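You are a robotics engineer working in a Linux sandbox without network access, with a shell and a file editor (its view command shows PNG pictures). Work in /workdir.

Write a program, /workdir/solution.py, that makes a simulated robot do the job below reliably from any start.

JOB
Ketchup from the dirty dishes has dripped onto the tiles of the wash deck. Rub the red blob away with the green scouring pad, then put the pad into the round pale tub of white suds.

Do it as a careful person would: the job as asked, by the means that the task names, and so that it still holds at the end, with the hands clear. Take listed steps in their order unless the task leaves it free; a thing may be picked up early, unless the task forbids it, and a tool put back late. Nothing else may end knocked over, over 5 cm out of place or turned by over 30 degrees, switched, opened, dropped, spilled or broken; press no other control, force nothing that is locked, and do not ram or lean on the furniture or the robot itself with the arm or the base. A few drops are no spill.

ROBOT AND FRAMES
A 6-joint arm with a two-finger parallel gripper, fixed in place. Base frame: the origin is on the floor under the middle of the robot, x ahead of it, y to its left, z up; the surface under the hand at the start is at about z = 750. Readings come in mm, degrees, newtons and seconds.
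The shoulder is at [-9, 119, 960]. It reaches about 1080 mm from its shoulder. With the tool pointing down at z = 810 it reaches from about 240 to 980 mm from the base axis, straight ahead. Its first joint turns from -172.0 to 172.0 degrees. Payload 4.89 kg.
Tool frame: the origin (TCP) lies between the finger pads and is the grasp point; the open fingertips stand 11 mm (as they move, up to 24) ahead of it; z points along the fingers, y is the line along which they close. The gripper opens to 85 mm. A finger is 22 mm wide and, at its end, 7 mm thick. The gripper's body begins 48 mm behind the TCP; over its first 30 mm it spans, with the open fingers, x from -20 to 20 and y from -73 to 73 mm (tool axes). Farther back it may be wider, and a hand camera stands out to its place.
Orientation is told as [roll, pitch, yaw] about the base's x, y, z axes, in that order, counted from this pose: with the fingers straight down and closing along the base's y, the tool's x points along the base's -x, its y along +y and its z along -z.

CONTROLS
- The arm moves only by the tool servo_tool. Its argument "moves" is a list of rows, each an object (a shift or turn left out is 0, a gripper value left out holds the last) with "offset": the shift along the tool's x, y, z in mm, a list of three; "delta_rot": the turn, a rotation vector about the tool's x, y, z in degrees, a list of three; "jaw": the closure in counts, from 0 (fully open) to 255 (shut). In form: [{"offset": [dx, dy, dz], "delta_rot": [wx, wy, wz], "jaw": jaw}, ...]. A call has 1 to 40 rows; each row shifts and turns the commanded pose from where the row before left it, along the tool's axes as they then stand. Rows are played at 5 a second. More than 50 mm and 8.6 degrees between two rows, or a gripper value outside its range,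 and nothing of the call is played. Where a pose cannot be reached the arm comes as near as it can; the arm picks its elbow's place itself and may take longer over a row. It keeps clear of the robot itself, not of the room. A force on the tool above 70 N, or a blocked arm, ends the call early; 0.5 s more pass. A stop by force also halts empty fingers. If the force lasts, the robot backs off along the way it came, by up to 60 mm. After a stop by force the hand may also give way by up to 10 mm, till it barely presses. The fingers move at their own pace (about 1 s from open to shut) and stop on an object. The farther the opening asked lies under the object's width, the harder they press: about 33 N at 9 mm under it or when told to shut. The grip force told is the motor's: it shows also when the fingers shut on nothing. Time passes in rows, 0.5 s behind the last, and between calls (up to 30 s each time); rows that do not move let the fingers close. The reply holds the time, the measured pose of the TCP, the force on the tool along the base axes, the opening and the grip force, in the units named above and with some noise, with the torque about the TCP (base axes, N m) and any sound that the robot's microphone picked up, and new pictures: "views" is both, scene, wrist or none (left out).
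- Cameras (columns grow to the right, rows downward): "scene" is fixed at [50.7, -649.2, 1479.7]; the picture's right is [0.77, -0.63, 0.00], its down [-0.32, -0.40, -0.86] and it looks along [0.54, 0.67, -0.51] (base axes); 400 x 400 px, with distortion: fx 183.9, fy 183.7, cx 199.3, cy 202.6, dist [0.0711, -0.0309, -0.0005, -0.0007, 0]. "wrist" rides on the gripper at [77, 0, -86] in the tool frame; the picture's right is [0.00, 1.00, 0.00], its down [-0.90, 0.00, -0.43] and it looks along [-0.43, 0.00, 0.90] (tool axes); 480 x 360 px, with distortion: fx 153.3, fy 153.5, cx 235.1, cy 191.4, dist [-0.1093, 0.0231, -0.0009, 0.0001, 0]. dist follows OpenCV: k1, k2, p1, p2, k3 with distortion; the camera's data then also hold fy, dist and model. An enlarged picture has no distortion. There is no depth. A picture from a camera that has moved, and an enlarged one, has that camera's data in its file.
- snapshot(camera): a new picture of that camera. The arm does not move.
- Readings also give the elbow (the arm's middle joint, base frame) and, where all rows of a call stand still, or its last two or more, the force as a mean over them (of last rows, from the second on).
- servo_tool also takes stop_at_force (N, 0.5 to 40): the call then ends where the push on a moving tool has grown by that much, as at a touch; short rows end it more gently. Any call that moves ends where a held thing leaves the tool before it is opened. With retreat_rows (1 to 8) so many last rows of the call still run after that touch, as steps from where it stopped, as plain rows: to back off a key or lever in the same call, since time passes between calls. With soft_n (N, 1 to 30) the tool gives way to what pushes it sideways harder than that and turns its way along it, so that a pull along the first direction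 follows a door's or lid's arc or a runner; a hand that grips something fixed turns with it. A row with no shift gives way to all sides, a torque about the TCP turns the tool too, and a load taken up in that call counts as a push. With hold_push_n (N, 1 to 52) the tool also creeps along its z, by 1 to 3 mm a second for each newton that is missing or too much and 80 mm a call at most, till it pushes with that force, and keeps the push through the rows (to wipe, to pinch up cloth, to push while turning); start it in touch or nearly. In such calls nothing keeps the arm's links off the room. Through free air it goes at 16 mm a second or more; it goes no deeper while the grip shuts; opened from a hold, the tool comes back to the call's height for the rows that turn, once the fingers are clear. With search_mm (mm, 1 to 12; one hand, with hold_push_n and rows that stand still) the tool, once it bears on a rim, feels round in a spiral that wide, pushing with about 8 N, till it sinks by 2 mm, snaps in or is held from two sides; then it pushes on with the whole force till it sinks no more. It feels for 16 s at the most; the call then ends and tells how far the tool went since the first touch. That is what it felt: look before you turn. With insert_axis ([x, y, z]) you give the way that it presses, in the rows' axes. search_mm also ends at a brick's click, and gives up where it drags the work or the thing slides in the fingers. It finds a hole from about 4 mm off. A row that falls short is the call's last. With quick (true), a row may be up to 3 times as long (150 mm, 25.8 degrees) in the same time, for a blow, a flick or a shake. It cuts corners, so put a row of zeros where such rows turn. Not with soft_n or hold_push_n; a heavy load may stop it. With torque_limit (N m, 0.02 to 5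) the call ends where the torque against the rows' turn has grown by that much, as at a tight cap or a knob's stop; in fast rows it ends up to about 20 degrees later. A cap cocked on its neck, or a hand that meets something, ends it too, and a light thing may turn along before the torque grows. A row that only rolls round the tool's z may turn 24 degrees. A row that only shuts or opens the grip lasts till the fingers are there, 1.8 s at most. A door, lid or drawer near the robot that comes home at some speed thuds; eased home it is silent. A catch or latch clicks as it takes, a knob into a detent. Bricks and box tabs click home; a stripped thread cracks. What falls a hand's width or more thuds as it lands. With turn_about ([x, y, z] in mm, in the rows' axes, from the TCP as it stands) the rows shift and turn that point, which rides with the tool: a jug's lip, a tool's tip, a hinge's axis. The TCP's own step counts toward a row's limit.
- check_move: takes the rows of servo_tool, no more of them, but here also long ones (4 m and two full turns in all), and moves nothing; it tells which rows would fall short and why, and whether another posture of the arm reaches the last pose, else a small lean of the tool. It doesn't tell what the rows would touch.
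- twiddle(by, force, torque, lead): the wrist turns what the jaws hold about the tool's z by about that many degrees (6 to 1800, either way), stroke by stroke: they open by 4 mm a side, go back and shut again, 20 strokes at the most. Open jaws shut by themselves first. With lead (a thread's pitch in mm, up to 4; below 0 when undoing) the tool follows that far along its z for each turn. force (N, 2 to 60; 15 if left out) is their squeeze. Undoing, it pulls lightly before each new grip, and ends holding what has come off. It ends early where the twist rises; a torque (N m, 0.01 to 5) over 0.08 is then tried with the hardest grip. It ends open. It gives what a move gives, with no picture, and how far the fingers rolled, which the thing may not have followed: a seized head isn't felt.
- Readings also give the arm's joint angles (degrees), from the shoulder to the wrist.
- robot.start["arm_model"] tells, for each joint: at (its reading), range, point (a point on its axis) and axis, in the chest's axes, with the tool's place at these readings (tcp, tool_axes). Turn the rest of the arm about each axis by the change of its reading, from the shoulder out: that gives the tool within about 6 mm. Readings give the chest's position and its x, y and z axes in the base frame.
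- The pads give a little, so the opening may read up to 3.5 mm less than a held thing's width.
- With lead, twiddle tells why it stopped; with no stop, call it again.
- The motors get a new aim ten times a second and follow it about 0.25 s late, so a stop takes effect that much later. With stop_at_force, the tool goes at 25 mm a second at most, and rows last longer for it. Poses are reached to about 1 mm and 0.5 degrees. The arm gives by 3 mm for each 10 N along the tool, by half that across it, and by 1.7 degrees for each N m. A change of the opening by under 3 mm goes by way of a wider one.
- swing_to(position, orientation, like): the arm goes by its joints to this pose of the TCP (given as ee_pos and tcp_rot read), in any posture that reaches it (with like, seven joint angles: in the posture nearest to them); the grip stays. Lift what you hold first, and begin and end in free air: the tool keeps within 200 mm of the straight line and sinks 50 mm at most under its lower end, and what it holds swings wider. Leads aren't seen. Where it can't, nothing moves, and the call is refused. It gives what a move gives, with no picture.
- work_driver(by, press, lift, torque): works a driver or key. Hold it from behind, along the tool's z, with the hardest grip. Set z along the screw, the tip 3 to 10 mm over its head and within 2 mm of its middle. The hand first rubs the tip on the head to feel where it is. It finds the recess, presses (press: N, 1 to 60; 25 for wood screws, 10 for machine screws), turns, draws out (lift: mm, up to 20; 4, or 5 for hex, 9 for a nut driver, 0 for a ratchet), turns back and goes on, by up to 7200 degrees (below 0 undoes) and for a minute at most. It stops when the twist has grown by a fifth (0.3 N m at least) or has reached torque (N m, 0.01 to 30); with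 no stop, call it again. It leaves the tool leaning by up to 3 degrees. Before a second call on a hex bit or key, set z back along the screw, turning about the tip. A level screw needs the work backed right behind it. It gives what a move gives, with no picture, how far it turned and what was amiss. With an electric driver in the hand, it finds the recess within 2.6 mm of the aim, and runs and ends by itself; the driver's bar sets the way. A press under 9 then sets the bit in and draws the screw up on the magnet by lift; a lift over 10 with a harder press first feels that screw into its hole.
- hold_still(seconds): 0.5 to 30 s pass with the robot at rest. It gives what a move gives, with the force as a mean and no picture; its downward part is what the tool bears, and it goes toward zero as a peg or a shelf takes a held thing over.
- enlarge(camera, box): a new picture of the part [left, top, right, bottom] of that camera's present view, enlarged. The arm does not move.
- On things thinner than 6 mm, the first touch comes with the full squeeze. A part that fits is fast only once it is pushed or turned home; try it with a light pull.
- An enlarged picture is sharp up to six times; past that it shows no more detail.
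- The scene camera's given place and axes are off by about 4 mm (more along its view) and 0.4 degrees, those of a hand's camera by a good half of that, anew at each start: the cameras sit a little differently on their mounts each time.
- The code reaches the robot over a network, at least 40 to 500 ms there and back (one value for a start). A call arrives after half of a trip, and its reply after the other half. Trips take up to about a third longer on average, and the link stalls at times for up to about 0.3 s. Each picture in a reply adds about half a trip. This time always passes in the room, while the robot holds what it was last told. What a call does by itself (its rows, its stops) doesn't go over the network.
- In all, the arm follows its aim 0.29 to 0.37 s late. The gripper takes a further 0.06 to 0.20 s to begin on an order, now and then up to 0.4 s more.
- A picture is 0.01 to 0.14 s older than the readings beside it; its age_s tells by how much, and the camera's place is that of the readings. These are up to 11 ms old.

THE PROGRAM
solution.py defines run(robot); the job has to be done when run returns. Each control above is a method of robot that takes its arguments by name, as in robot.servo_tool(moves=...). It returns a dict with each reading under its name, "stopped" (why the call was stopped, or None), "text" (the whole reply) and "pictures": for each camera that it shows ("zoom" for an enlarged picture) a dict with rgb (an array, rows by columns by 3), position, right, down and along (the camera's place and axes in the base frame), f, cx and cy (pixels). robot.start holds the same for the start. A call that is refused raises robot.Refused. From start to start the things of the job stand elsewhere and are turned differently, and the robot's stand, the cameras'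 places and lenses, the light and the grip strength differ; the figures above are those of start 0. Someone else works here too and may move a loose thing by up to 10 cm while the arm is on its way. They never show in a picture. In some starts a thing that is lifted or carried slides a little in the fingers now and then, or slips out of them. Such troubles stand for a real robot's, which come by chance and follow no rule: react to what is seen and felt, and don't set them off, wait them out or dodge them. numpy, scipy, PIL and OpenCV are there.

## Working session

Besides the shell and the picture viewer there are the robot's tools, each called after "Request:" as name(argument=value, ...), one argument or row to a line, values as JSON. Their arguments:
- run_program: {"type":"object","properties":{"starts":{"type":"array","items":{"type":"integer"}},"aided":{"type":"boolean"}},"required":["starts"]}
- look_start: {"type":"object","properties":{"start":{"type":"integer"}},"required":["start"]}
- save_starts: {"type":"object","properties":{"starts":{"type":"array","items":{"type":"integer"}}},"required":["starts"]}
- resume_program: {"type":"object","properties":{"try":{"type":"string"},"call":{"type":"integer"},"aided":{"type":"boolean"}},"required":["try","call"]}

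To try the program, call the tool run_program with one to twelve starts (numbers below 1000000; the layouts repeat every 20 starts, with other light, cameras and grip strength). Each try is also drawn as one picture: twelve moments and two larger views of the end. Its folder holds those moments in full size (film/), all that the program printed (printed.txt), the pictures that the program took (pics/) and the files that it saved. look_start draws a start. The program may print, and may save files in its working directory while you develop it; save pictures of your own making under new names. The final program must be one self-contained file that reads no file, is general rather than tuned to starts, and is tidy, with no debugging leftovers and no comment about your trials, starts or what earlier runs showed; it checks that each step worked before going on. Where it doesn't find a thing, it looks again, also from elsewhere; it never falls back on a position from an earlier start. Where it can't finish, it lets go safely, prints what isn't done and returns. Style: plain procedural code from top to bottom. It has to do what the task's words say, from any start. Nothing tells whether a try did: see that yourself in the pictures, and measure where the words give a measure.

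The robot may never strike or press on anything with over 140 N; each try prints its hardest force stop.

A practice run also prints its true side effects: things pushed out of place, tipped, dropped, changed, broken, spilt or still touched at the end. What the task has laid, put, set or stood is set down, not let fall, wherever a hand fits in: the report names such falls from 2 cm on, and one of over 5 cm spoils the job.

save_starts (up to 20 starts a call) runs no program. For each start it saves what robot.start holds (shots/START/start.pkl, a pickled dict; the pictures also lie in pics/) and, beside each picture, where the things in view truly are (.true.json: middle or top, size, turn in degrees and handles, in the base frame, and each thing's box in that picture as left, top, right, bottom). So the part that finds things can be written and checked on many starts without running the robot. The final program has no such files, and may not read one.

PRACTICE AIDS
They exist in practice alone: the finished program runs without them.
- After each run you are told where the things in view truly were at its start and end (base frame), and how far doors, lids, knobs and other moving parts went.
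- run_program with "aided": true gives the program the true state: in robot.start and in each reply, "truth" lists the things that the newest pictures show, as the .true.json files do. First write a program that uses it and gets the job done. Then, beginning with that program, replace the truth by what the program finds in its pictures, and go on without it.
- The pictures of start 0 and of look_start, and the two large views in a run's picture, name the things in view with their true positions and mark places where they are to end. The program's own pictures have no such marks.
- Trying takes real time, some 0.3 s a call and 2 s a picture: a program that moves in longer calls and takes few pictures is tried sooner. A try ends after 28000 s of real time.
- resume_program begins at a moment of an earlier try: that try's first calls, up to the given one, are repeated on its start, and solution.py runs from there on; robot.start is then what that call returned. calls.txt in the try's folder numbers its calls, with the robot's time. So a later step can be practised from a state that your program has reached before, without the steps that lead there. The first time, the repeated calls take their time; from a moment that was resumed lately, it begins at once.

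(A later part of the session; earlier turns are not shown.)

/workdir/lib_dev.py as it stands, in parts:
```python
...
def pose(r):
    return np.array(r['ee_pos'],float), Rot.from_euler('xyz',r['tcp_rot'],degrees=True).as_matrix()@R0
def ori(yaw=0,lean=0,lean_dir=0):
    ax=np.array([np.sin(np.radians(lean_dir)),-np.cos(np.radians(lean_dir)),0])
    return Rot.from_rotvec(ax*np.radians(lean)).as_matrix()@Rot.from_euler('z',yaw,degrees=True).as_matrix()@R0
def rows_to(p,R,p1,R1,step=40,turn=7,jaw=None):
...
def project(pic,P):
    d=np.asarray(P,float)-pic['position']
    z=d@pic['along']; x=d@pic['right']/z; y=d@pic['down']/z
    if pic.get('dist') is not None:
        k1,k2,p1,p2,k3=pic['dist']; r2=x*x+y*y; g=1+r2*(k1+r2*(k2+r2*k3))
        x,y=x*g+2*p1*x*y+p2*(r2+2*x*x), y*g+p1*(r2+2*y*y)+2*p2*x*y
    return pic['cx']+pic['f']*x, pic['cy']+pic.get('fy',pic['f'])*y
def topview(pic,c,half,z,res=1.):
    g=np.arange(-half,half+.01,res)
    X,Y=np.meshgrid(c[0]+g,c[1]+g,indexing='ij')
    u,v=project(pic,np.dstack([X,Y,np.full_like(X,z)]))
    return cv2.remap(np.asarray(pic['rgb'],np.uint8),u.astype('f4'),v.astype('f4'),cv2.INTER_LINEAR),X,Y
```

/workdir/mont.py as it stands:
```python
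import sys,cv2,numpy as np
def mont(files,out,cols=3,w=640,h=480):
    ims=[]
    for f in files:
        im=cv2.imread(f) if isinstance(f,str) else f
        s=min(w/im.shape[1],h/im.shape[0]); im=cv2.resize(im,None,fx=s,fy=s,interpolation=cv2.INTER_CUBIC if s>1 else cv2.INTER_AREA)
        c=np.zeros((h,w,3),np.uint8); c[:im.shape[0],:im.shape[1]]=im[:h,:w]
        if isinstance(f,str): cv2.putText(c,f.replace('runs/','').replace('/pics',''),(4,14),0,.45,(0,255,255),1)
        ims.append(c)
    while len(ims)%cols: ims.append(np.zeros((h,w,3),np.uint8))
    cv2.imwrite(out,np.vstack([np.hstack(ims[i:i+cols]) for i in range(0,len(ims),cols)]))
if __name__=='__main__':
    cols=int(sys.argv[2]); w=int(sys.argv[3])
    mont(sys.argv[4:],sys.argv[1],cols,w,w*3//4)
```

```bash
cd /workdir; for s in 0 1 2; do grep -E '^(==|  ZF|  RES|jaw|rub)|stopped' runs/008_start$s/printed.txt | cut -c1-150; echo; done;  python3 mont.py v/m.png 4 400 runs/008_start?/pics/*zoom.png
```

```text
===== 775 125 yaw -24.751919503002483
jaw 13.6 [903.0, 154.6, 774.9] F [0.04, 0.12, 0.33] Tq [0.01, 0.01, -0.01] w 43.8 2.9 
  RES 775 125 [  0.8  -1.8 -17.3] 43.8 2.8
  ZF 782.6 [-0.11, 0.18, -0.43]
  ZF 778.8 [-0.04, -0.13, -0.03]
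  ZF 777.1 [0.13, 0.42, 0.18]
  ZF 775.1 [0.35, 0.01, 0.47]
rub 31.7 [901.5, 155.5, 775.3] F [0.03, 0.1, 0.28] Tq [0.04, 0.03, 0.01] w 43.8 2.5 
  RES2 775 125 [  0.8  -1.2 -18. ] 43.8 2.7
===== 777 125 yaw -25.46940727777977
jaw 50.6 [897.8, 153.0, 776.3] F [-0.06, -0.09, 0.47] Tq [-0.01, 0.0, 0.01] w 43.7 2.4 
  RES 777 125 [  1.3  -1.5 -23.1] 43.7 2.1
  ZF 782.0 [-0.06, 0.17, 0.69]
  ZF 780.1 [0.44, 0.15, 0.34]
  ZF 776.3 [-0.02, 0.37, 0.83]
  ZF 775.8 [0.16, 0.32, 0.77]
rub 68.5 [902.1, 153.8, 776.6] F [0.17, -0.23, 0.6] Tq [0.0, -0.03, -0.03] w 43.7 2.8 
  RES2 777 125 [  0.9  -2.4 -22.4] 43.7 1.9
===== 779 125 yaw -28.78504574270343
jaw 89.1 [899.4, 152.1, 778.9] F [-0.04, 0.26, 0.43] Tq [0.0, 0.0, -0.02] w 43.7 2.0 
  RES 779 125 [  0.8  -0.2 -24.6] 43.7 1.7
  ZF 782.5 [-0.39, 0.3, 1.03]
  ZF 779.0 [-0.07, 0.72, 1.71]
  ZF 777.3 [-0.22, 1.2, 2.0]
  ZF 775.4 [-0.47, 0.9, 2.64]
rub 107.0 [901.9, 154.4, 776.5] F [-0.17, -0.46, 1.09] Tq [0.0, 0.02, -0.01] w 43.4 2.4 
  RES2 779 125 [  1.4  -0.4 -24.4] 43.4 2.0
===== 777 145 yaw -32.95463655517854
jaw 124.7 [899.6, 150.9, 776.9] F [0.12, 0.2, 0.64] Tq [-0.01, 0.0, 0.0] w 36.9 3.7 
  RES 777 145 [  0.6   0.4 -26.1] 36.5 2.7
  ZF 783.1 [-0.46, 0.46, 1.96]
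  ZF 779.6 [-0.57, 1.04, 4.14]
rub 139.8 [901.8, 155.0, 777.9] F [-0.38, -0.48, 1.41] Tq [0.01, 0.01, 0.0] w 36.4 3.4 
  RES2 777 145 [  1.    1.3 -25.3] 36.4 2.6

===== 776 135 yaw -23.854116525477686
jaw 13.5 [903.0, 204.3, 776.7] F [-0.04, 0.09, 0.34] Tq [-0.02, -0.02, 0.02] w 38.1 3.6 
  RES 776 135 [ -0.1  -0.9 -25. ] 37.7 2.9
  ZF 782.6 [-0.12, 0.54, 1.47]
  ZF 779.0 [-0.51, 0.89, 1.42]
  ZF 776.7 [-0.07, 0.88, 1.5]
  ZF 775.3 [0.03, 1.04, 1.76]
rub 29.7 [902.0, 204.4, 775.1] F [0.13, -0.05, 0.72] Tq [0.0, -0.04, -0.01] w 37.7 3.8 
  RES2 776 135 [  0.   -0.4 -26. ] 37.7 2.2
===== 778 135 yaw -28.112452354664473
jaw 47.6 [899.4, 201.5, 778.6] F [0.22, 0.31, 0.61] Tq [0.04, 0.01, 0.03] w 40.1 3.0 
  RES 778 135 [  1.5   0.5 -26.3] 39.7 1.5
  ZF 782.7 [-0.37, 0.66, 1.7]
  ZF 779.7 [-0.51, 1.27, 3.16]
  ZF 777.7 [-0.57, 1.87, 5.08]
rub 62.5 [901.7, 203.0, 774.8] F [-0.18, -0.64, 1.5] Tq [0.04, 0.02, 0.01] w 39.5 2.7 
  RES2 778 135 [  1.5   0.2 -26.3] 39.5 2.4
===== 777 155 yaw -34.86421242100348
jaw 78.1 [898.4, 201.8, 777.3] F [-0.23, -0.18, 0.69] Tq [-0.01, 0.02, 0.01] w 34.4 4.4 
  RES 777 155 [  1.1  -2.5 -29.1] 33.5 2.4
  ZF 781.9 [0.06, -0.11, 1.95]
  ZF 779.3 [-0.17, 0.22, 1.13]
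  ZF 777.5 [-0.54, 0.17, 1.5]
  ZF 775.4 [-0.47, -0.58, 2.69]
rub 94.1 [900.9, 205.0, 774.9] F [-0.38, -0.88, 1.97] Tq [-0.01, 0.03, 0.03] w 34.4 4.3 
  RES2 777 155 [  1.5  -2.3 -28.9] 33.9 2.6
===== 777.5 175 yaw -34.27704506751368
jaw 110.9 [898.8, 201.0, 777.5] F [0.22, 0.31, 0.69] Tq [0.01, 0.04, 0.0] w 27.9 5.1 
  RES 777.5 175 [  0.3  -1.9 -14.9] 27.9 4.9
  ZF 781.5 [-0.06, -0.54, -0.28]
  ZF 779.4 [0.2, -0.04, 0.12]
  ZF 777.7 [-0.14, 0.22, 1.14]
  ZF 775.9 [0.47, 0.59, 1.8]
rub 127.1 [901.8, 204.1, 774.4] F [-0.14, -0.57, 1.13] Tq [-0.01, 0.0, 0.04] w 27.5 4.3 
  RES2 777.5 175 [ -0.1  -1.3 -13.3] 27.5 5.0

===== 776 115 yaw -23.824113843883886
jaw 20.0 [902.2, 205.0, 776.5] F [-0.04, 0.09, 0.17] Tq [0.03, 0.03, 0.03] w 47.4 1.7 
  RES 776 115 [  0.9  -2.3 -18.8] 47.4 1.7
  ZF 781.7 [0.17, -0.16, -0.3]
  ZF 778.6 [0.18, 0.17, 0.34]
  ZF 776.8 [0.23, 0.16, 0.78]
  ZF 776.1 [0.0, -0.24, 0.41]
rub 39.6 [902.2, 205.4, 775.3] F [-0.11, -0.21, 0.86] Tq [0.01, -0.04, -0.01] w 47.4 2.4 
  RES2 776 115 [  1.   -2.4 -19.2] 47.4 2.1
===== 778 115 yaw -29.42640969918096
jaw 60.8 [902.6, 207.8, 778.3] F [-0.01, 0.23, 0.38] Tq [0.03, 0.0, 0.0] w 47.1 2.4 
  RES 778 115 [  1.7  -0.4 -22.5] 47.1 1.0
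  ZF 782.3 [0.38, -0.1, 1.03]
  ZF 778.9 [0.5, 0.47, 1.56]
  ZF 777.6 [0.32, 0.63, 2.23]
  ZF 775.6 [0.8, 0.92, 3.13]
rub 80.2 [901.3, 204.5, 775.1] F [-0.15, -0.01, 1.02] Tq [-0.01, 0.01, 0.02] w 47.1 2.0 
  RES2 778 115 [  1.1  -0.3 -22.7] 47.1 1.1
===== 776 145 yaw -34.231852442323245
jaw 100.9 [900.8, 203.7, 776.4] F [0.01, -0.23, 0.37] Tq [-0.01, 0.0, 0.0] w 36.1 3.6 
  RES 776 145 [  1.2  -2.8 -16.1] 36.1 3.4
  ZF 782.3 [-0.11, 0.35, 1.04]
  ZF 778.7 [-0.05, 0.64, 1.28]
  ZF 777.7 [-0.06, 0.6, 1.1]
  ZF 775.4 [0.1, 0.29, 1.99]
rub 120.5 [901.7, 204.9, 775.1] F [-0.14, -0.36, 1.08] Tq [-0.01, -0.01, 0.03] w 36.0 3.2 
  RES2 776 145 [  1.5  -0.9 -25.8] 36.0 2.7
===== 778 150 yaw -39.48236681981639
jaw 144.1 [897.0, 201.8, 778.2] F [0.07, 0.16, 0.41] Tq [-0.01, 0.0, 0.01] w 34.4 4.3 
  RES 778 150 [  5.8   3.8 -29.6] 33.7 1.5
  ZF 783.8 [0.07, -0.59, 4.74]
rub 158.8 [902.0, 204.5, 783.7] F [-1.01, -1.77, 4.66] Tq [0.01, -0.03, 0.0] w 33.7 1.4 
  RES2 778 150 [  8.8   4.4 -31.7] 33.4 0.1
```

View /workdir/v/m.png

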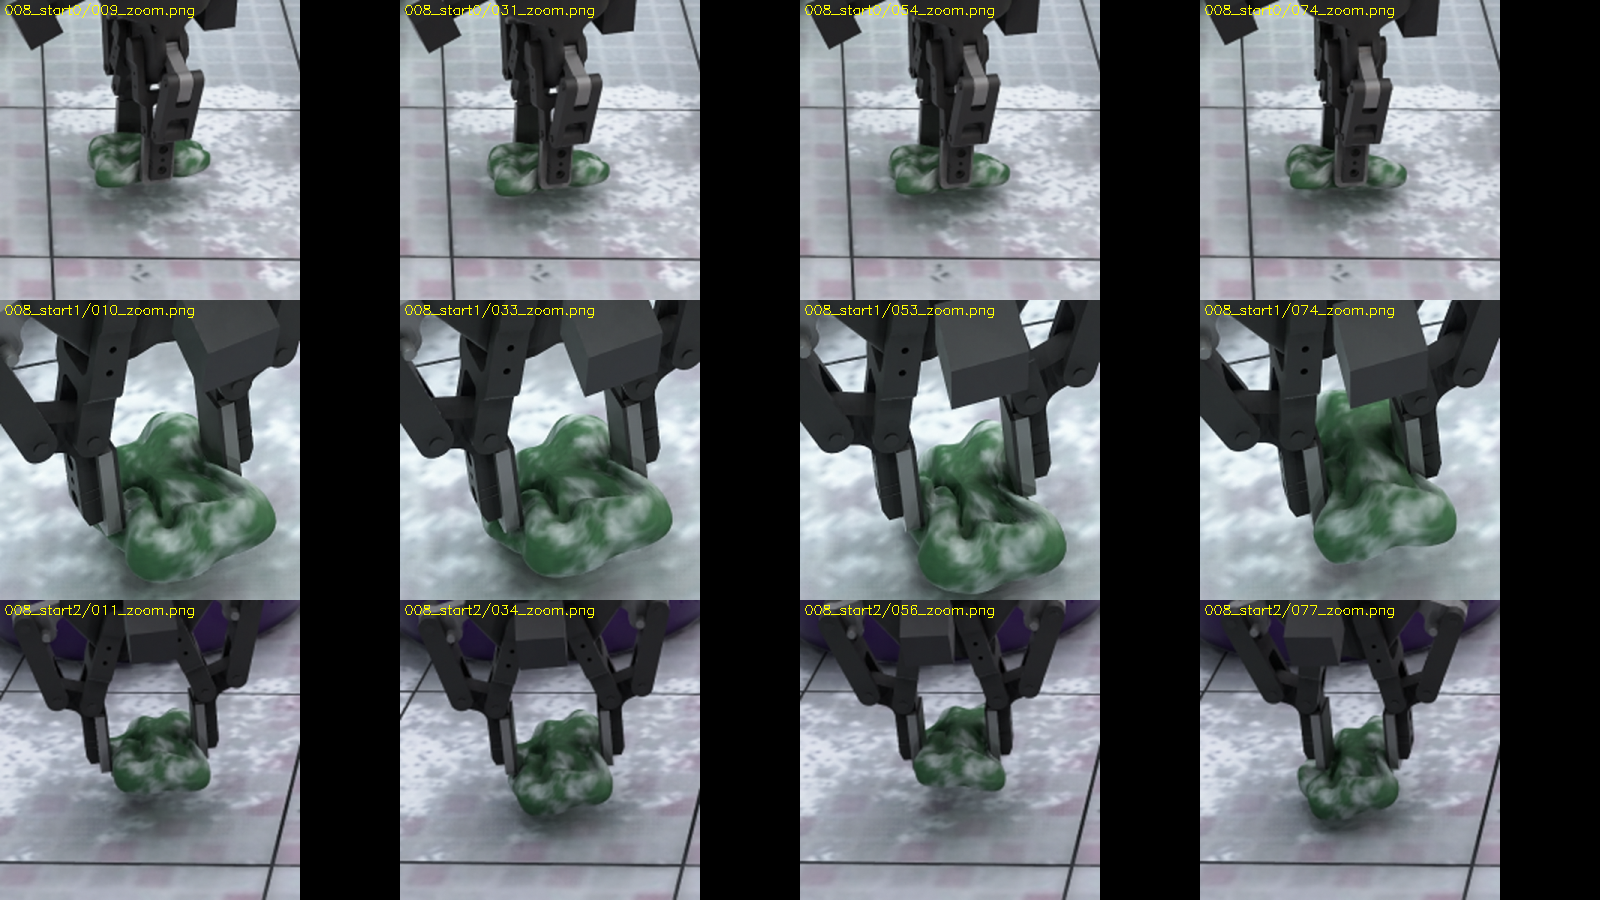

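```bash
cd /workdir; cat lib_dev.py > solution.py; cat >> solution.py <<'EOF'
def run(robot):
    r=robot.start
    T={t['name']:t for t in r['truth']}
    cp,cR=pose(r)
    def show(tag):
        print(tag,r['t'],r['ee_pos'],'cmd',cp.round(1),'F',r.get('mean force') or r['ft_force'],'w',r['gripper_width'],r['grip_force'],(r['stopped'] or '')[:50],r.get('sound',''),end=' ')
        for t in r.get('truth') or []:
            T[t['name']]=t
            if t['name']=='scouring pad': print('PAD',t['centre'],t['top_z'],end='')
        print()
    def path(pts,R1,views='wrist',step=40,tag='go',**k):
        nonlocal r,cp,cR
        rows=[]
        for p1 in pts:
            p1=np.array(p1,float); rows+=rows_to(cp,cR,p1,R1,step); cp,cR=p1,R1
        r=robot.servo_tool(moves=rows+[{}]*2,views=views,**k)
        if r['stopped']: cp,cR=pose(r)
        elif 'hold_push_n' in k: cp[2]=r['ee_pos'][2]-.3*k['hold_push_n']
        show(tag)
    def go(p1,R1,**k): path([p1],R1,**k)
    def do(tag,rows,views='wrist',**k):
        nonlocal r
        r=robot.servo_tool(moves=rows,views=views,**k); show(tag)
    def zoom(P,h=14):
        u,v=project(robot.start['pictures']['scene'],P)
        z=robot.enlarge(camera='scene',box=[int(u-h),int(v-h),int(u+h),int(v+h)])
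    def ramp(a,b,n): return [{'jaw':int(k)} for k in np.linspace(a,b,n)]+[{}]*2
    go([820,40,1080],ori(0,10,0))
    im,X,Y=topview(r['pictures']['wrist'],[760,100],200,750)
    im=im.astype(float); m=im[...,0]>1.3*np.maximum(im[...,1],im[...,2])+10
    b=np.array([X[m].mean(),Y[m].mean(),0]); print('blob',b,m.sum(),np.ptp(X[m]),np.ptp(Y[m]))
    def inspect():
        go(b+[40,0,860],ori())
        u,v=project(r['pictures']['wrist'],b+[0,0,750])
        robot.enlarge(camera='wrist',box=[int(u-80),int(v-60),int(u+80),int(v+60)])
    inspect()
    def pick(R):
        c=np.array(T['scouring pad']['centre'])
        go([c[0]-3,c[1],840],R)
        im,X,Y=topview(r['pictures']['wrist'],c,60,762); im=im.astype(float)
        m=((im[...,1]>1.15*im[...,0])&(im[...,1]>1.1*im[...,2])&(im[...,1]>40)).astype('u1')
        m=cv2.morphologyEx(m,cv2.MORPH_CLOSE,np.ones((7,7)))
        cs=max(cv2.findContours(m,0,1)[0],key=cv2.contourArea); mm=cv2.moments(cs)
        yaw=np.degrees(.5*np.arctan2(2*mm['mu11'],mm['mu02']-mm['mu20'])); R=ori(yaw)
        path([[c[0]-3,c[1],820],[c[0]-3,c[1],772]],R,step=15,views='none')
        go([c[0]-3,c[1],755],R,step=3,stop_at_force=3,views='none',tag='touch')
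        go([c[0]-3,c[1],775],R,views='none')
        do('firm',ramp(70,205,6),views='none')
        go([c[0]-3,c[1],805],R,step=8)
        return R
    R=pick(ori(-20))
    k=int(round(robot.start['ee_pos'][0]))
    zc,j,F={373:(781,150,3),532:(783,165,4),499:(780,135,3)}[k]
    path([b+[0,0,805]],R,step=25,views='none')
    go(b+[0,0,zc+1],R,step=8,views='none')
    do('open',ramp(205,50,5))
    go(b+[0,0,zc],R,views='none')
    do('light',ramp(70,j,4))
    zoom(b+[0,0,760])
    ux,uy=R[:,0],R[:,1]
    for rad in (8,18,28):
        z=cp[2]
        pts=[b+[0,0,z]+rad*(np.cos(a)*ux+np.sin(a)*uy) for a in np.linspace(0,4*np.pi,25)]
        path(pts,R,step=40,hold_push_n=F,tag='rub')
    zoom(b+[0,0,760])
    path([b+[0,100,cp[2]]],R,step=12,hold_push_n=F,tag='park')
    go(b+[0,100,cp[2]+3],R,views='none')
    do('open',ramp(j,0,5))
    go(b+[0,100,860],R,step=20,views='none')
    inspect()
    R=pick(R)
    t=np.array(T['soap tub']['centre'])
    go([cp[0],cp[1],875],R,step=15)
    go([t[0],t[1],875],R,step=25)
    go([t[0],t[1],835],R,step=10)
    zoom(t,25)
    go([t[0],t[1],800],R,step=5,stop_at_force=3)
    go([t[0],t[1],782],R,step=5,stop_at_force=3)
    zoom(t,25)
    do('open',ramp(205,50,6))
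    go([t[0],t[1],900],R,step=10)
    zoom(t,25)
    inspect()
    go([820,40,1080],ori(0,10,0))
EOF
```

```text
(no output)
```

Request:
run_program(
  starts=[0,1,2],
  aided=true,
)

```text
start 0: the program ran to its end; ended at 109 s after 44 calls; force stops 0; side effects: none; picture: runs/009_start0/film.png
truly, at the start (base frame, mm): scouring pad middle [905.0, 155.0, 761.0]; soap tub middle [784.0, -229.0, 787.0], turned -2.0 degrees
truly, at the end (base frame, mm): scouring pad middle [786.0, -232.0, 797.0]; soap tub middle [784.0, -229.0, 787.0], turned -2.0 degrees; ladle middle [1074.0, 90.0, 854.0], turned -84.0 degrees; deep plate middle [1169.0, -2.0, 848.0], turned -79.0 degrees; deep plate middle [1169.0, -2.0, 844.0], turned -90.0 degrees; wash basin middle [1160.0, 13.0, 805.0], turned -90.0 degrees; mixing bowl middle [1169.0, -2.0, 803.0], turned -90.0 degrees
[669.0, 55.0, 761.0] 778.0
park 57.2 [694.3, 147.0, 773.3] cmd [694.4 147.5 772.4] F [-0.19, -1.33, 2.79] w 34.9 3.4   PAD [696.0, 144.0, 761.0] 778.0
go 58.7 [694.1, 148.1, 775.7] cmd [694.4 147.5 775.4] F [0.13, -0.75, 1.13] w 34.9 3.6   PAD [696.0, 146.0, 762.0] 779.0
open 61.8 [693.9, 148.2, 775.8] cmd [694.4 147.5 775.4] F [0.23, -0.03, 0.28] w 84.9 0.0   PAD [696.0, 145.0, 761.0] 775.0
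go 64.1 [693.7, 148.2, 860.4] cmd [694.4 147.5 860. ] F [-0.24, 0.23, 0.62] w 84.9 0.0   PAD [696.0, 145.0, 761.0] 775.0
go 66.2 [733.0, 46.9, 861.5] cmd [734.4  47.5 860. ] F [0.15, -0.54, 0.06] w 84.9 0.0   PAD [696.0, 145.0, 761.0] 775.0
go 68.6 [692.8, 145.2, 840.7] cmd [693. 145. 840.] F [0.06, 0.69, 0.22] w 84.9 0.0   PAD [696.0, 145.0, 761.0] 775.0
go 71.2 [692.8, 145.2, 771.8] cmd [693. 145. 772.] F [0.32, 0.35, 0.06] w 84.9 0.1   PAD [696.0, 145.0, 761.0] 775.0
touch 73.1 [692.7, 145.2, 760.8] cmd [692.7 145.2 760.8] F [0.0, -0.2, 0.5] w 84.9 0.0 stopped in row 6: the force on the tool changed by  PAD [696.0, 145.0, 761.0] 775.0
go 74.6 [693.9, 145.4, 775.4] cmd [693. 145. 775.] F [-0.21, 0.21, 0.69] w 84.9 0.0   PAD [696.0, 145.0, 761.0] 775.0
firm 78.6 [693.8, 145.2, 775.1] cmd [693. 145. 775.] F [-0.03, 0.02, 0.34] w 18.9 8.0   PAD [696.0, 143.0, 766.0] 784.0
go 80.6 [693.3, 145.5, 804.7] cmd [693. 145. 805.] F [-0.12, -0.09, 0.22] w 18.9 7.8   PAD [695.0, 143.0, 795.0] 813.0
go 83.0 [693.1, 146.0, 875.3] cmd [693. 145. 875.] F [-0.25, -0.08, -0.01] w 18.9 8.0   PAD [695.0, 143.0, 866.0] 884.0
go 87.5 [784.1, -228.8, 874.3] cmd [ 784. -229.  875.] F [-0.03, -0.22, -0.06] w 18.9 8.0   PAD [786.0, -231.0, 865.0] 883.0
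go 89.7 [784.2, -227.9, 834.3] cmd [ 784. -229.  835.] F [0.12, 0.1, -0.03] w 18.9 8.2   PAD [786.0, -231.0, 825.0] 843.0
go 92.8 [783.8, -227.9, 800.6] cmd [ 784. -229.  800.] F [0.2, -0.2, 0.22] w 18.9 7.8   PAD [786.0, -230.0, 791.0] 809.0
go 94.9 [784.2, -228.2, 781.5] cmd [ 784. -229.  782.] F [0.15, -0.12, 0.6] w 18.9 7.7   PAD [786.0, -231.0, 772.0] 790.0
open 98.8 [784.2, -228.2, 781.3] cmd [ 784. -229.  782.] F [-0.04, -0.01, 0.26] w 68.4 0.2   PAD [786.0, -232.0, 799.0] 812.0
go 102.5 [784.0, -228.5, 899.0] cmd [ 784. -229.  900.] F [-0.17, 0.2, 0.39] w 68.4 0.1   PAD [786.0, -232.0, 797.0] 811.0
go 105.8 [732.6, 45.3, 859.1] cmd [734.4  47.5 860. ] F [-0.15, 0.4, 0.07] w 68.4 0.0   PAD [786.0, -232.0, 797.0] 811.0
go 108.7 [819.1, 39.1, 1079.8] cmd [ 820.   40. 1080.] F [0.23, 0.06, 0.66] w 68.4 0.0   PAD [786.0, -232.0, 797.0] 811.0

start 1: the program ran to its end; ended at 98 s after 44 calls; force stops 0; side effects: none; picture: runs/009_start1/film.png
truly, at the start (base frame, mm): scouring pad middle [905.0, 205.0, 761.0]; soap tub middle [884.0, -54.0, 787.0], turned -96.0 degrees
truly, at the end (base frame, mm): scouring pad middle [885.0, -57.0, 797.0]; soap tub middle [884.0, -54.0, 787.0], turned -96.0 degrees; deep plate middle [1169.0, 48.0, 848.0], turned -79.0 degrees; ladle middle [1074.0, 140.0, 854.0], turned -84.0 degrees; deep plate middle [1169.0, 48.0, 844.0], turned -90.0 degrees; mixing bowl middle [1169.0, 48.0, 803.0], turned -90.0 degrees; wash basin middle [1160.0, 63.0, 805.0], turned -90.0 degrees
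1.51, 3.76] w 29.5 4.2   PAD [677.0, 107.0, 760.0] 776.0
park 52.3 [702.7, 198.5, 780.9] cmd [702.7 198.4 779.7] F [-0.38, -1.8, 4.22] w 29.5 4.3   PAD [703.0, 196.0, 760.0] 776.0
go 53.6 [703.0, 199.1, 784.5] cmd [702.7 198.4 782.7] F [-0.1, -1.02, 2.15] w 29.5 3.8   PAD [703.0, 198.0, 760.0] 775.0
open 56.6 [702.7, 199.4, 783.2] cmd [702.7 198.4 782.7] F [0.08, -0.39, 0.67] w 85.1 0.1   PAD [703.0, 196.0, 761.0] 775.0
go 58.5 [701.9, 200.4, 861.1] cmd [702.7 198.4 860. ] F [-0.1, -0.11, 0.07] w 85.1 0.0   PAD [703.0, 196.0, 761.0] 775.0
go 60.4 [743.0, 99.9, 861.0] cmd [742.7  98.4 860. ] F [0.06, -0.72, 0.35] w 85.1 0.1   PAD [703.0, 196.0, 761.0] 775.0
go 62.3 [699.6, 198.1, 840.5] cmd [700. 196. 840.] F [-0.16, 0.39, -0.29] w 85.1 0.1   PAD [703.0, 196.0, 761.0] 775.0
go 64.6 [699.6, 197.0, 772.3] cmd [700. 196. 772.] F [0.34, 0.06, -0.18] w 85.1 0.0   PAD [703.0, 196.0, 761.0] 775.0
touch 66.4 [699.6, 196.7, 761.0] cmd [699.6 196.7 761. ] F [-0.3, -0.7, 0.5] w 85.1 0.1 stopped in row 6: the force on the tool changed by  PAD [703.0, 196.0, 761.0] 775.0
go 67.6 [700.5, 196.8, 775.6] cmd [700. 196. 775.] F [-0.47, -0.12, 0.07] w 85.1 0.1   PAD [703.0, 196.0, 761.0] 775.0
firm 72.4 [700.5, 197.0, 775.4] cmd [700. 196. 775.] F [0.05, -0.02, 0.2] w 18.5 8.2   PAD [702.0, 195.0, 766.0] 784.0
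go 74.3 [700.6, 196.0, 806.4] cmd [700. 196. 805.] F [0.19, -0.14, 0.02] w 18.5 8.4   PAD [702.0, 194.0, 797.0] 815.0
go 76.3 [700.6, 196.2, 876.5] cmd [700. 196. 875.] F [-0.12, -0.19, -0.16] w 18.5 8.2   PAD [702.0, 194.0, 867.0] 885.0
go 80.0 [884.0, -53.7, 875.4] cmd [884. -54. 875.] F [0.4, -0.05, 0.24] w 18.5 8.1   PAD [886.0, -56.0, 866.0] 884.0
go 81.9 [884.3, -53.6, 836.7] cmd [884. -54. 835.] F [0.42, -0.19, -0.31] w 18.5 8.2   PAD [886.0, -56.0, 827.0] 845.0
go 84.4 [884.2, -54.2, 800.6] cmd [884. -54. 800.] F [-0.15, -0.25, 0.24] w 18.5 7.9   PAD [886.0, -56.0, 791.0] 809.0
go 86.3 [884.0, -54.0, 782.3] cmd [884. -54. 782.] F [-0.44, 0.07, 0.0] w 18.5 7.8   PAD [886.0, -56.0, 773.0] 791.0
open 89.7 [884.0, -54.1, 782.7] cmd [884. -54. 782.] F [0.08, -0.2, 0.34] w 68.9 0.4   PAD [885.0, -57.0, 799.0] 812.0
go 93.2 [883.9, -54.2, 900.8] cmd [884. -54. 900.] F [0.14, 0.05, 0.43] w 68.9 0.0   PAD [885.0, -57.0, 797.0] 811.0
go 95.6 [741.7, 96.3, 859.6] cmd [742.7  98.4 860. ] F [-0.09, 0.13, -0.27] w 68.9 0.1   PAD [885.0, -57.0, 797.0] 811.0
go 98.1 [818.9, 38.1, 1081.5] cmd [ 820.   40. 1080.] F [0.02, -0.27, 0.63] w 68.9 0.0   PAD [885.0, -57.0, 797.0] 811.0

start 2: the program ran to its end; ended at 124 s after 44 calls; force stops 0; side effects: none; picture: runs/009_start2/film.png
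truly, at the start (base frame, mm): scouring pad middle [905.0, 205.0, 761.0]; soap tub middle [818.0, -130.0, 787.0], turned 16.0 degrees
truly, at the end (base frame, mm): scouring pad middle [819.0, -134.0, 797.0]; soap tub middle [818.0, -130.0, 787.0], turned 16.0 degrees; deep plate middle [1169.0, 48.0, 848.0], turned -79.0 degrees; ladle middle [1074.0, 140.0, 854.0], turned -84.0 degrees; deep plate middle [1169.0, 48.0, 844.0], turned -90.0 degrees; mixing bowl middle [1169.0, 48.0, 803.0], turned -90.0 degrees; wash basin middle [1160.0, 63.0, 805.0], turned -90.0 degrees
08.0, 760.0] 777.0
park 61.4 [696.9, 197.2, 772.7] cmd [697.9 198.6 771.8] F [-0.27, -1.31, 3.09] w 39.3 3.4   PAD [697.0, 195.0, 760.0] 777.0
go 63.2 [697.5, 198.0, 775.6] cmd [697.9 198.6 774.8] F [-0.23, -0.49, 1.54] w 39.3 2.6   PAD [697.0, 196.0, 761.0] 777.0
open 66.7 [697.6, 198.2, 774.8] cmd [697.9 198.6 774.8] F [0.1, 0.03, 0.47] w 84.7 0.0   PAD [696.0, 196.0, 761.0] 775.0
go 69.3 [696.5, 198.5, 859.6] cmd [697.9 198.6 860. ] F [-0.21, 0.35, 0.29] w 84.7 0.2   PAD [696.0, 196.0, 761.0] 775.0
go 71.7 [735.9, 97.8, 859.8] cmd [737.9  98.6 860. ] F [-0.12, -0.4, 0.04] w 84.7 0.1   PAD [696.0, 196.0, 761.0] 775.0
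go 74.9 [692.6, 195.6, 839.4] cmd [693. 196. 840.] F [-0.14, 0.48, -0.1] w 84.7 0.1   PAD [696.0, 196.0, 761.0] 775.0
go 77.7 [691.7, 195.8, 771.5] cmd [693. 196. 772.] F [-0.03, 0.12, -0.19] w 84.7 0.0   PAD [696.0, 196.0, 761.0] 775.0
touch 79.8 [692.2, 195.7, 761.1] cmd [692.2 195.7 761.1] F [-0.6, -0.7, 1.5] w 84.7 0.3 stopped in row 6: the force on the tool changed by  PAD [696.0, 196.0, 761.0] 775.0
go 81.5 [691.9, 195.8, 773.8] cmd [693. 196. 775.] F [-0.15, 0.2, -0.23] w 84.7 0.0   PAD [696.0, 196.0, 761.0] 775.0
firm 90.8 [692.9, 195.5, 774.5] cmd [693. 196. 775.] F [0.02, 0.11, 0.16] w 18.3 7.8   PAD [695.0, 193.0, 767.0] 785.0
go 93.1 [693.3, 196.4, 805.3] cmd [693. 196. 805.] F [-0.29, 0.06, 0.03] w 18.3 7.4   PAD [695.0, 194.0, 798.0] 816.0
go 95.7 [693.7, 195.0, 876.8] cmd [693. 196. 875.] F [-0.24, -0.27, 0.32] w 18.3 7.6   PAD [696.0, 192.0, 869.0] 887.0
go 100.1 [816.3, -129.9, 873.0] cmd [ 818. -130.  875.] F [0.1, -0.22, 0.17] w 18.3 8.3   PAD [818.0, -132.0, 866.0] 884.0
go 102.5 [815.8, -130.4, 834.5] cmd [ 818. -130.  835.] F [0.05, 0.08, -0.07] w 18.3 7.9   PAD [818.0, -133.0, 827.0] 845.0
go 106.1 [816.7, -130.1, 799.7] cmd [ 818. -130.  800.] F [-0.05, 0.41, 0.04] w 18.3 7.8   PAD [819.0, -133.0, 793.0] 810.0
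go 108.5 [816.6, -130.1, 782.2] cmd [ 818. -130.  782.] F [-0.07, 0.02, 0.25] w 18.3 8.0   PAD [819.0, -132.0, 775.0] 793.0
open 112.7 [816.6, -130.0, 782.7] cmd [ 818. -130.  782.] F [-0.1, -0.05, 0.24] w 68.8 0.3   PAD [819.0, -134.0, 799.0] 812.0
go 116.7 [816.7, -129.5, 899.1] cmd [ 818. -130.  900.] F [-0.21, 0.25, 0.28] w 68.8 0.1   PAD [819.0, -134.0, 797.0] 811.0
go 120.3 [737.6, 98.8, 858.5] cmd [737.9  98.6 860. ] F [-0.01, 0.58, -0.16] w 68.8 0.0   PAD [819.0, -134.0, 797.0] 811.0
go 123.8 [821.3, 38.4, 1080.2] cmd [ 820.   40. 1080.] F [0.08, 0.06, 0.61] w 68.8 0.0   PAD [819.0, -134.0, 797.0] 811.0
```

```bash
cd /workdir; python3 mont.py v/m.png 7 280 runs/009_start?/pics/*zoom.png
```

```text
(no output)
```

View /workdir/v/m.png

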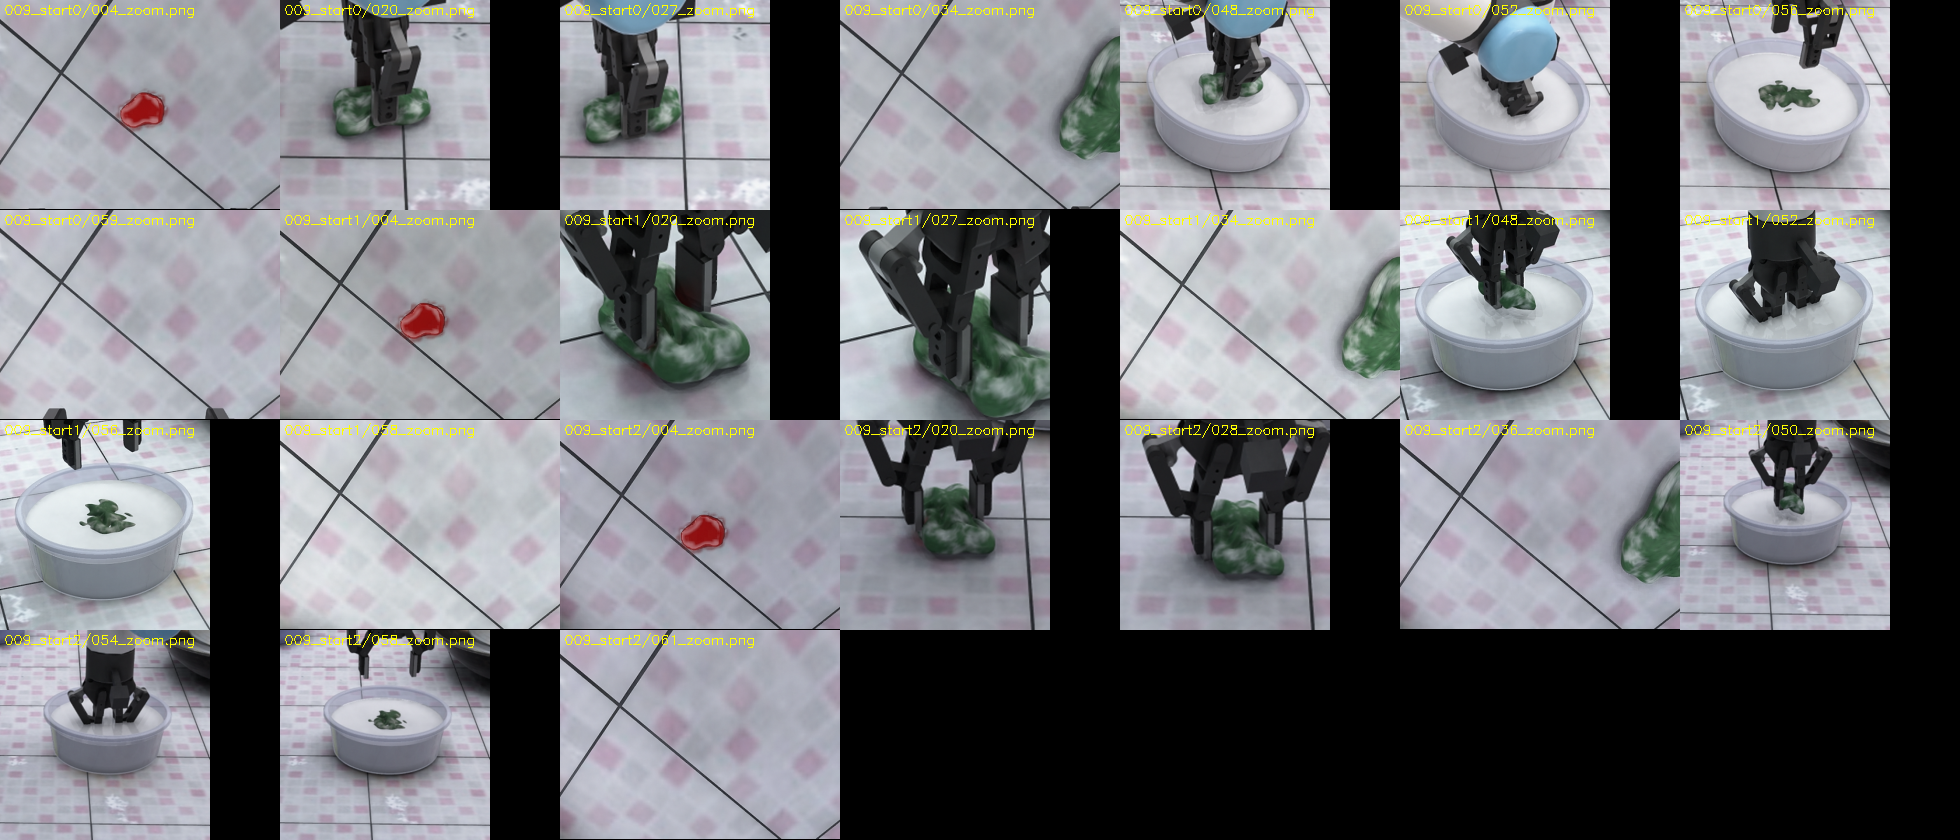

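```bash
cd /workdir; for s in 0 1 2; do grep -E '^(rub|light|firm|touch|blob|open)' runs/009_start$s/printed.txt | cut -c1-190 | sed 's/stopped in row.*by//'; echo; done; python3 mont.py v/m.png 5 390 $(ls runs/009_start1/pics/*wrist.png | tail -n +2)
```

```text
blob [694.44228095  47.47426982   0.        ] 719 26.0 34.0
touch 14.0 [901.8, 153.8, 760.8] cmd [901.8 153.8 760.8] F [0.6, 0.4, 0.2] w 85.3 0.2   PAD [905.0, 155.0, 761.0] 775.0
firm 19.7 [901.8, 155.2, 774.2] cmd [902. 155. 775.] F [0.05, 0.04, 0.3] w 18.9 8.3   PAD [904.0, 153.0, 766.0] 784.0
open 29.9 [693.4, 48.0, 781.4] cmd [694.4  47.5 782. ] F [-0.07, 0.05, -0.01] w 69.0 0.1   PAD [694.0, 44.0, 761.0] 775.0
light 34.5 [693.0, 48.3, 780.8] cmd [694.4  47.5 781. ] F [-0.01, 0.04, 1.27] w 34.9 3.8   PAD [695.0, 46.0, 760.0] 775.0
rub 41.2 [685.9, 50.8, 775.1] cmd [687.   50.4 774.2] F [-0.02, -1.05, 2.71] w 34.9 4.0   PAD [687.0, 48.0, 761.0] 779.0
rub 47.6 [676.7, 54.5, 774.2] cmd [677.7  54.2 773.3] F [-0.13, -1.41, 3.02] w 34.9 3.6   PAD [678.0, 52.0, 761.0] 779.0
rub 53.9 [667.7, 57.9, 773.1] cmd [668.4  57.9 772.2] F [-0.17, -1.55, 3.16] w 34.9 3.9   PAD [669.0, 55.0, 761.0] 778.0
open 61.8 [693.9, 148.2, 775.8] cmd [694.4 147.5 775.4] F [0.23, -0.03, 0.28] w 84.9 0.0   PAD [696.0, 145.0, 761.0] 775.0
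touch 73.1 [692.7, 145.2, 760.8] cmd [692.7 145.2 760.8] F [0.0, -0.2, 0.5] w 84.9 0.0   PAD [696.0, 145.0, 761.0] 775.0
firm 78.6 [693.8, 145.2, 775.1] cmd [693. 145. 775.] F [-0.03, 0.02, 0.34] w 18.9 8.0   PAD [696.0, 143.0, 766.0] 784.0
open 98.8 [784.2, -228.2, 781.3] cmd [ 784. -229.  782.] F [-0.04, -0.01, 0.26] w 68.4 0.2   PAD [786.0, -232.0, 799.0] 812.0

blob [702.65633803  98.42112676   0.        ] 710 26.0 33.0
touch 12.0 [901.6, 203.3, 760.7] cmd [901.6 203.3 760.7] F [-0.3, -0.3, 0.6] w 85.1 0.2   PAD [905.0, 205.0, 761.0] 775.0
firm 17.6 [902.5, 205.3, 775.7] cmd [902. 205. 775.] F [0.07, 0.15, 0.32] w 18.5 8.2   PAD [905.0, 203.0, 767.0] 785.0
open 27.0 [702.5, 99.6, 784.6] cmd [702.7  98.4 784. ] F [0.14, 0.08, 0.14] w 68.9 0.1   PAD [703.0, 96.0, 761.0] 775.0
light 31.3 [702.2, 98.8, 785.4] cmd [702.7  98.4 783. ] F [-0.08, -0.15, 2.0] w 29.5 4.3   PAD [703.0, 98.0, 760.0] 775.0
rub 37.4 [695.0, 101.7, 783.8] cmd [695.3 101.5 782.6] F [0.42, -1.91, 3.48] w 29.5 4.3   PAD [697.0, 100.0, 760.0] 776.0
rub 43.5 [685.6, 105.2, 782.4] cmd [686.  105.3 781.2] F [0.18, -1.42, 3.81] w 29.5 4.1   PAD [687.0, 103.0, 760.0] 776.0
rub 49.6 [676.1, 109.2, 782.1] cmd [676.8 109.1 780.9] F [0.26, -1.51, 3.76] w 29.5 4.2   PAD [677.0, 107.0, 760.0] 776.0
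open 56.6 [702.7, 199.4, 783.2] cmd [702.7 198.4 782.7] F [0.08, -0.39, 0.67] w 85.1 0.1   PAD [703.0, 196.0, 761.0] 775.0
touch 66.4 [699.6, 196.7, 761.0] cmd [699.6 196.7 761. ] F [-0.3, -0.7, 0.5] w 85.1 0.1   PAD [703.0, 196.0, 761.0] 775.0
firm 72.4 [700.5, 197.0, 775.4] cmd [700. 196. 775.] F [0.05, -0.02, 0.2] w 18.5 8.2   PAD [702.0, 195.0, 766.0] 784.0
open 89.7 [884.0, -54.1, 782.7] cmd [884. -54. 782.] F [0.08, -0.2, 0.34] w 68.9 0.4   PAD [885.0, -57.0, 799.0] 812.0

blob [697.87643678  98.60201149   0.        ] 696 27.0 33.0
touch 14.7 [902.5, 205.2, 760.9] cmd [902.5 205.2 760.9] F [1.2, -0.1, 1.0] w 85.3 0.2   PAD [905.0, 205.0, 761.0] 775.0
firm 21.0 [901.7, 204.7, 775.5] cmd [902. 205. 775.] F [-0.06, 0.14, 0.34] w 18.2 8.4   PAD [903.0, 203.0, 767.0] 785.0
open 32.3 [697.8, 98.5, 780.8] cmd [697.9  98.6 781. ] F [0.09, 0.09, 0.11] w 68.5 0.2   PAD [697.0, 96.0, 761.0] 775.0
light 37.2 [697.9, 98.5, 781.3] cmd [697.9  98.6 780. ] F [-0.07, -0.02, 1.14] w 39.3 3.3   PAD [697.0, 97.0, 760.0] 775.0
rub 44.4 [690.4, 101.7, 776.4] cmd [690.8 102.4 775.5] F [-0.15, -1.32, 2.61] w 39.3 3.3   PAD [690.0, 99.0, 760.0] 777.0
rub 51.0 [681.2, 105.7, 773.4] cmd [682.  107.1 772.5] F [-0.17, -1.33, 2.8] w 39.3 2.8   PAD [681.0, 104.0, 760.0] 777.0
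rub 57.6 [672.4, 110.2, 773.1] cmd [673.2 111.8 772.2] F [0.08, -1.54, 2.95] w 39.3 3.0   PAD [672.0, 108.0, 760.0] 777.0
open 66.7 [697.6, 198.2, 774.8] cmd [697.9 198.6 774.8] F [0.1, 0.03, 0.47] w 84.7 0.0   PAD [696.0, 196.0, 761.0] 775.0
touch 79.8 [692.2, 195.7, 761.1] cmd [692.2 195.7 761.1] F [-0.6, -0.7, 1.5] w 84.7 0.3   PAD [696.0, 196.0, 761.0] 775.0
firm 90.8 [692.9, 195.5, 774.5] cmd [693. 196. 775.] F [0.02, 0.11, 0.16] w 18.3 7.8   PAD [695.0, 193.0, 767.0] 785.0
open 112.7 [816.6, -130.0, 782.7] cmd [ 818. -130.  782.] F [-0.1, -0.05, 0.24] w 68.8 0.3   PAD [819.0, -134.0, 799.0] 812.0
```

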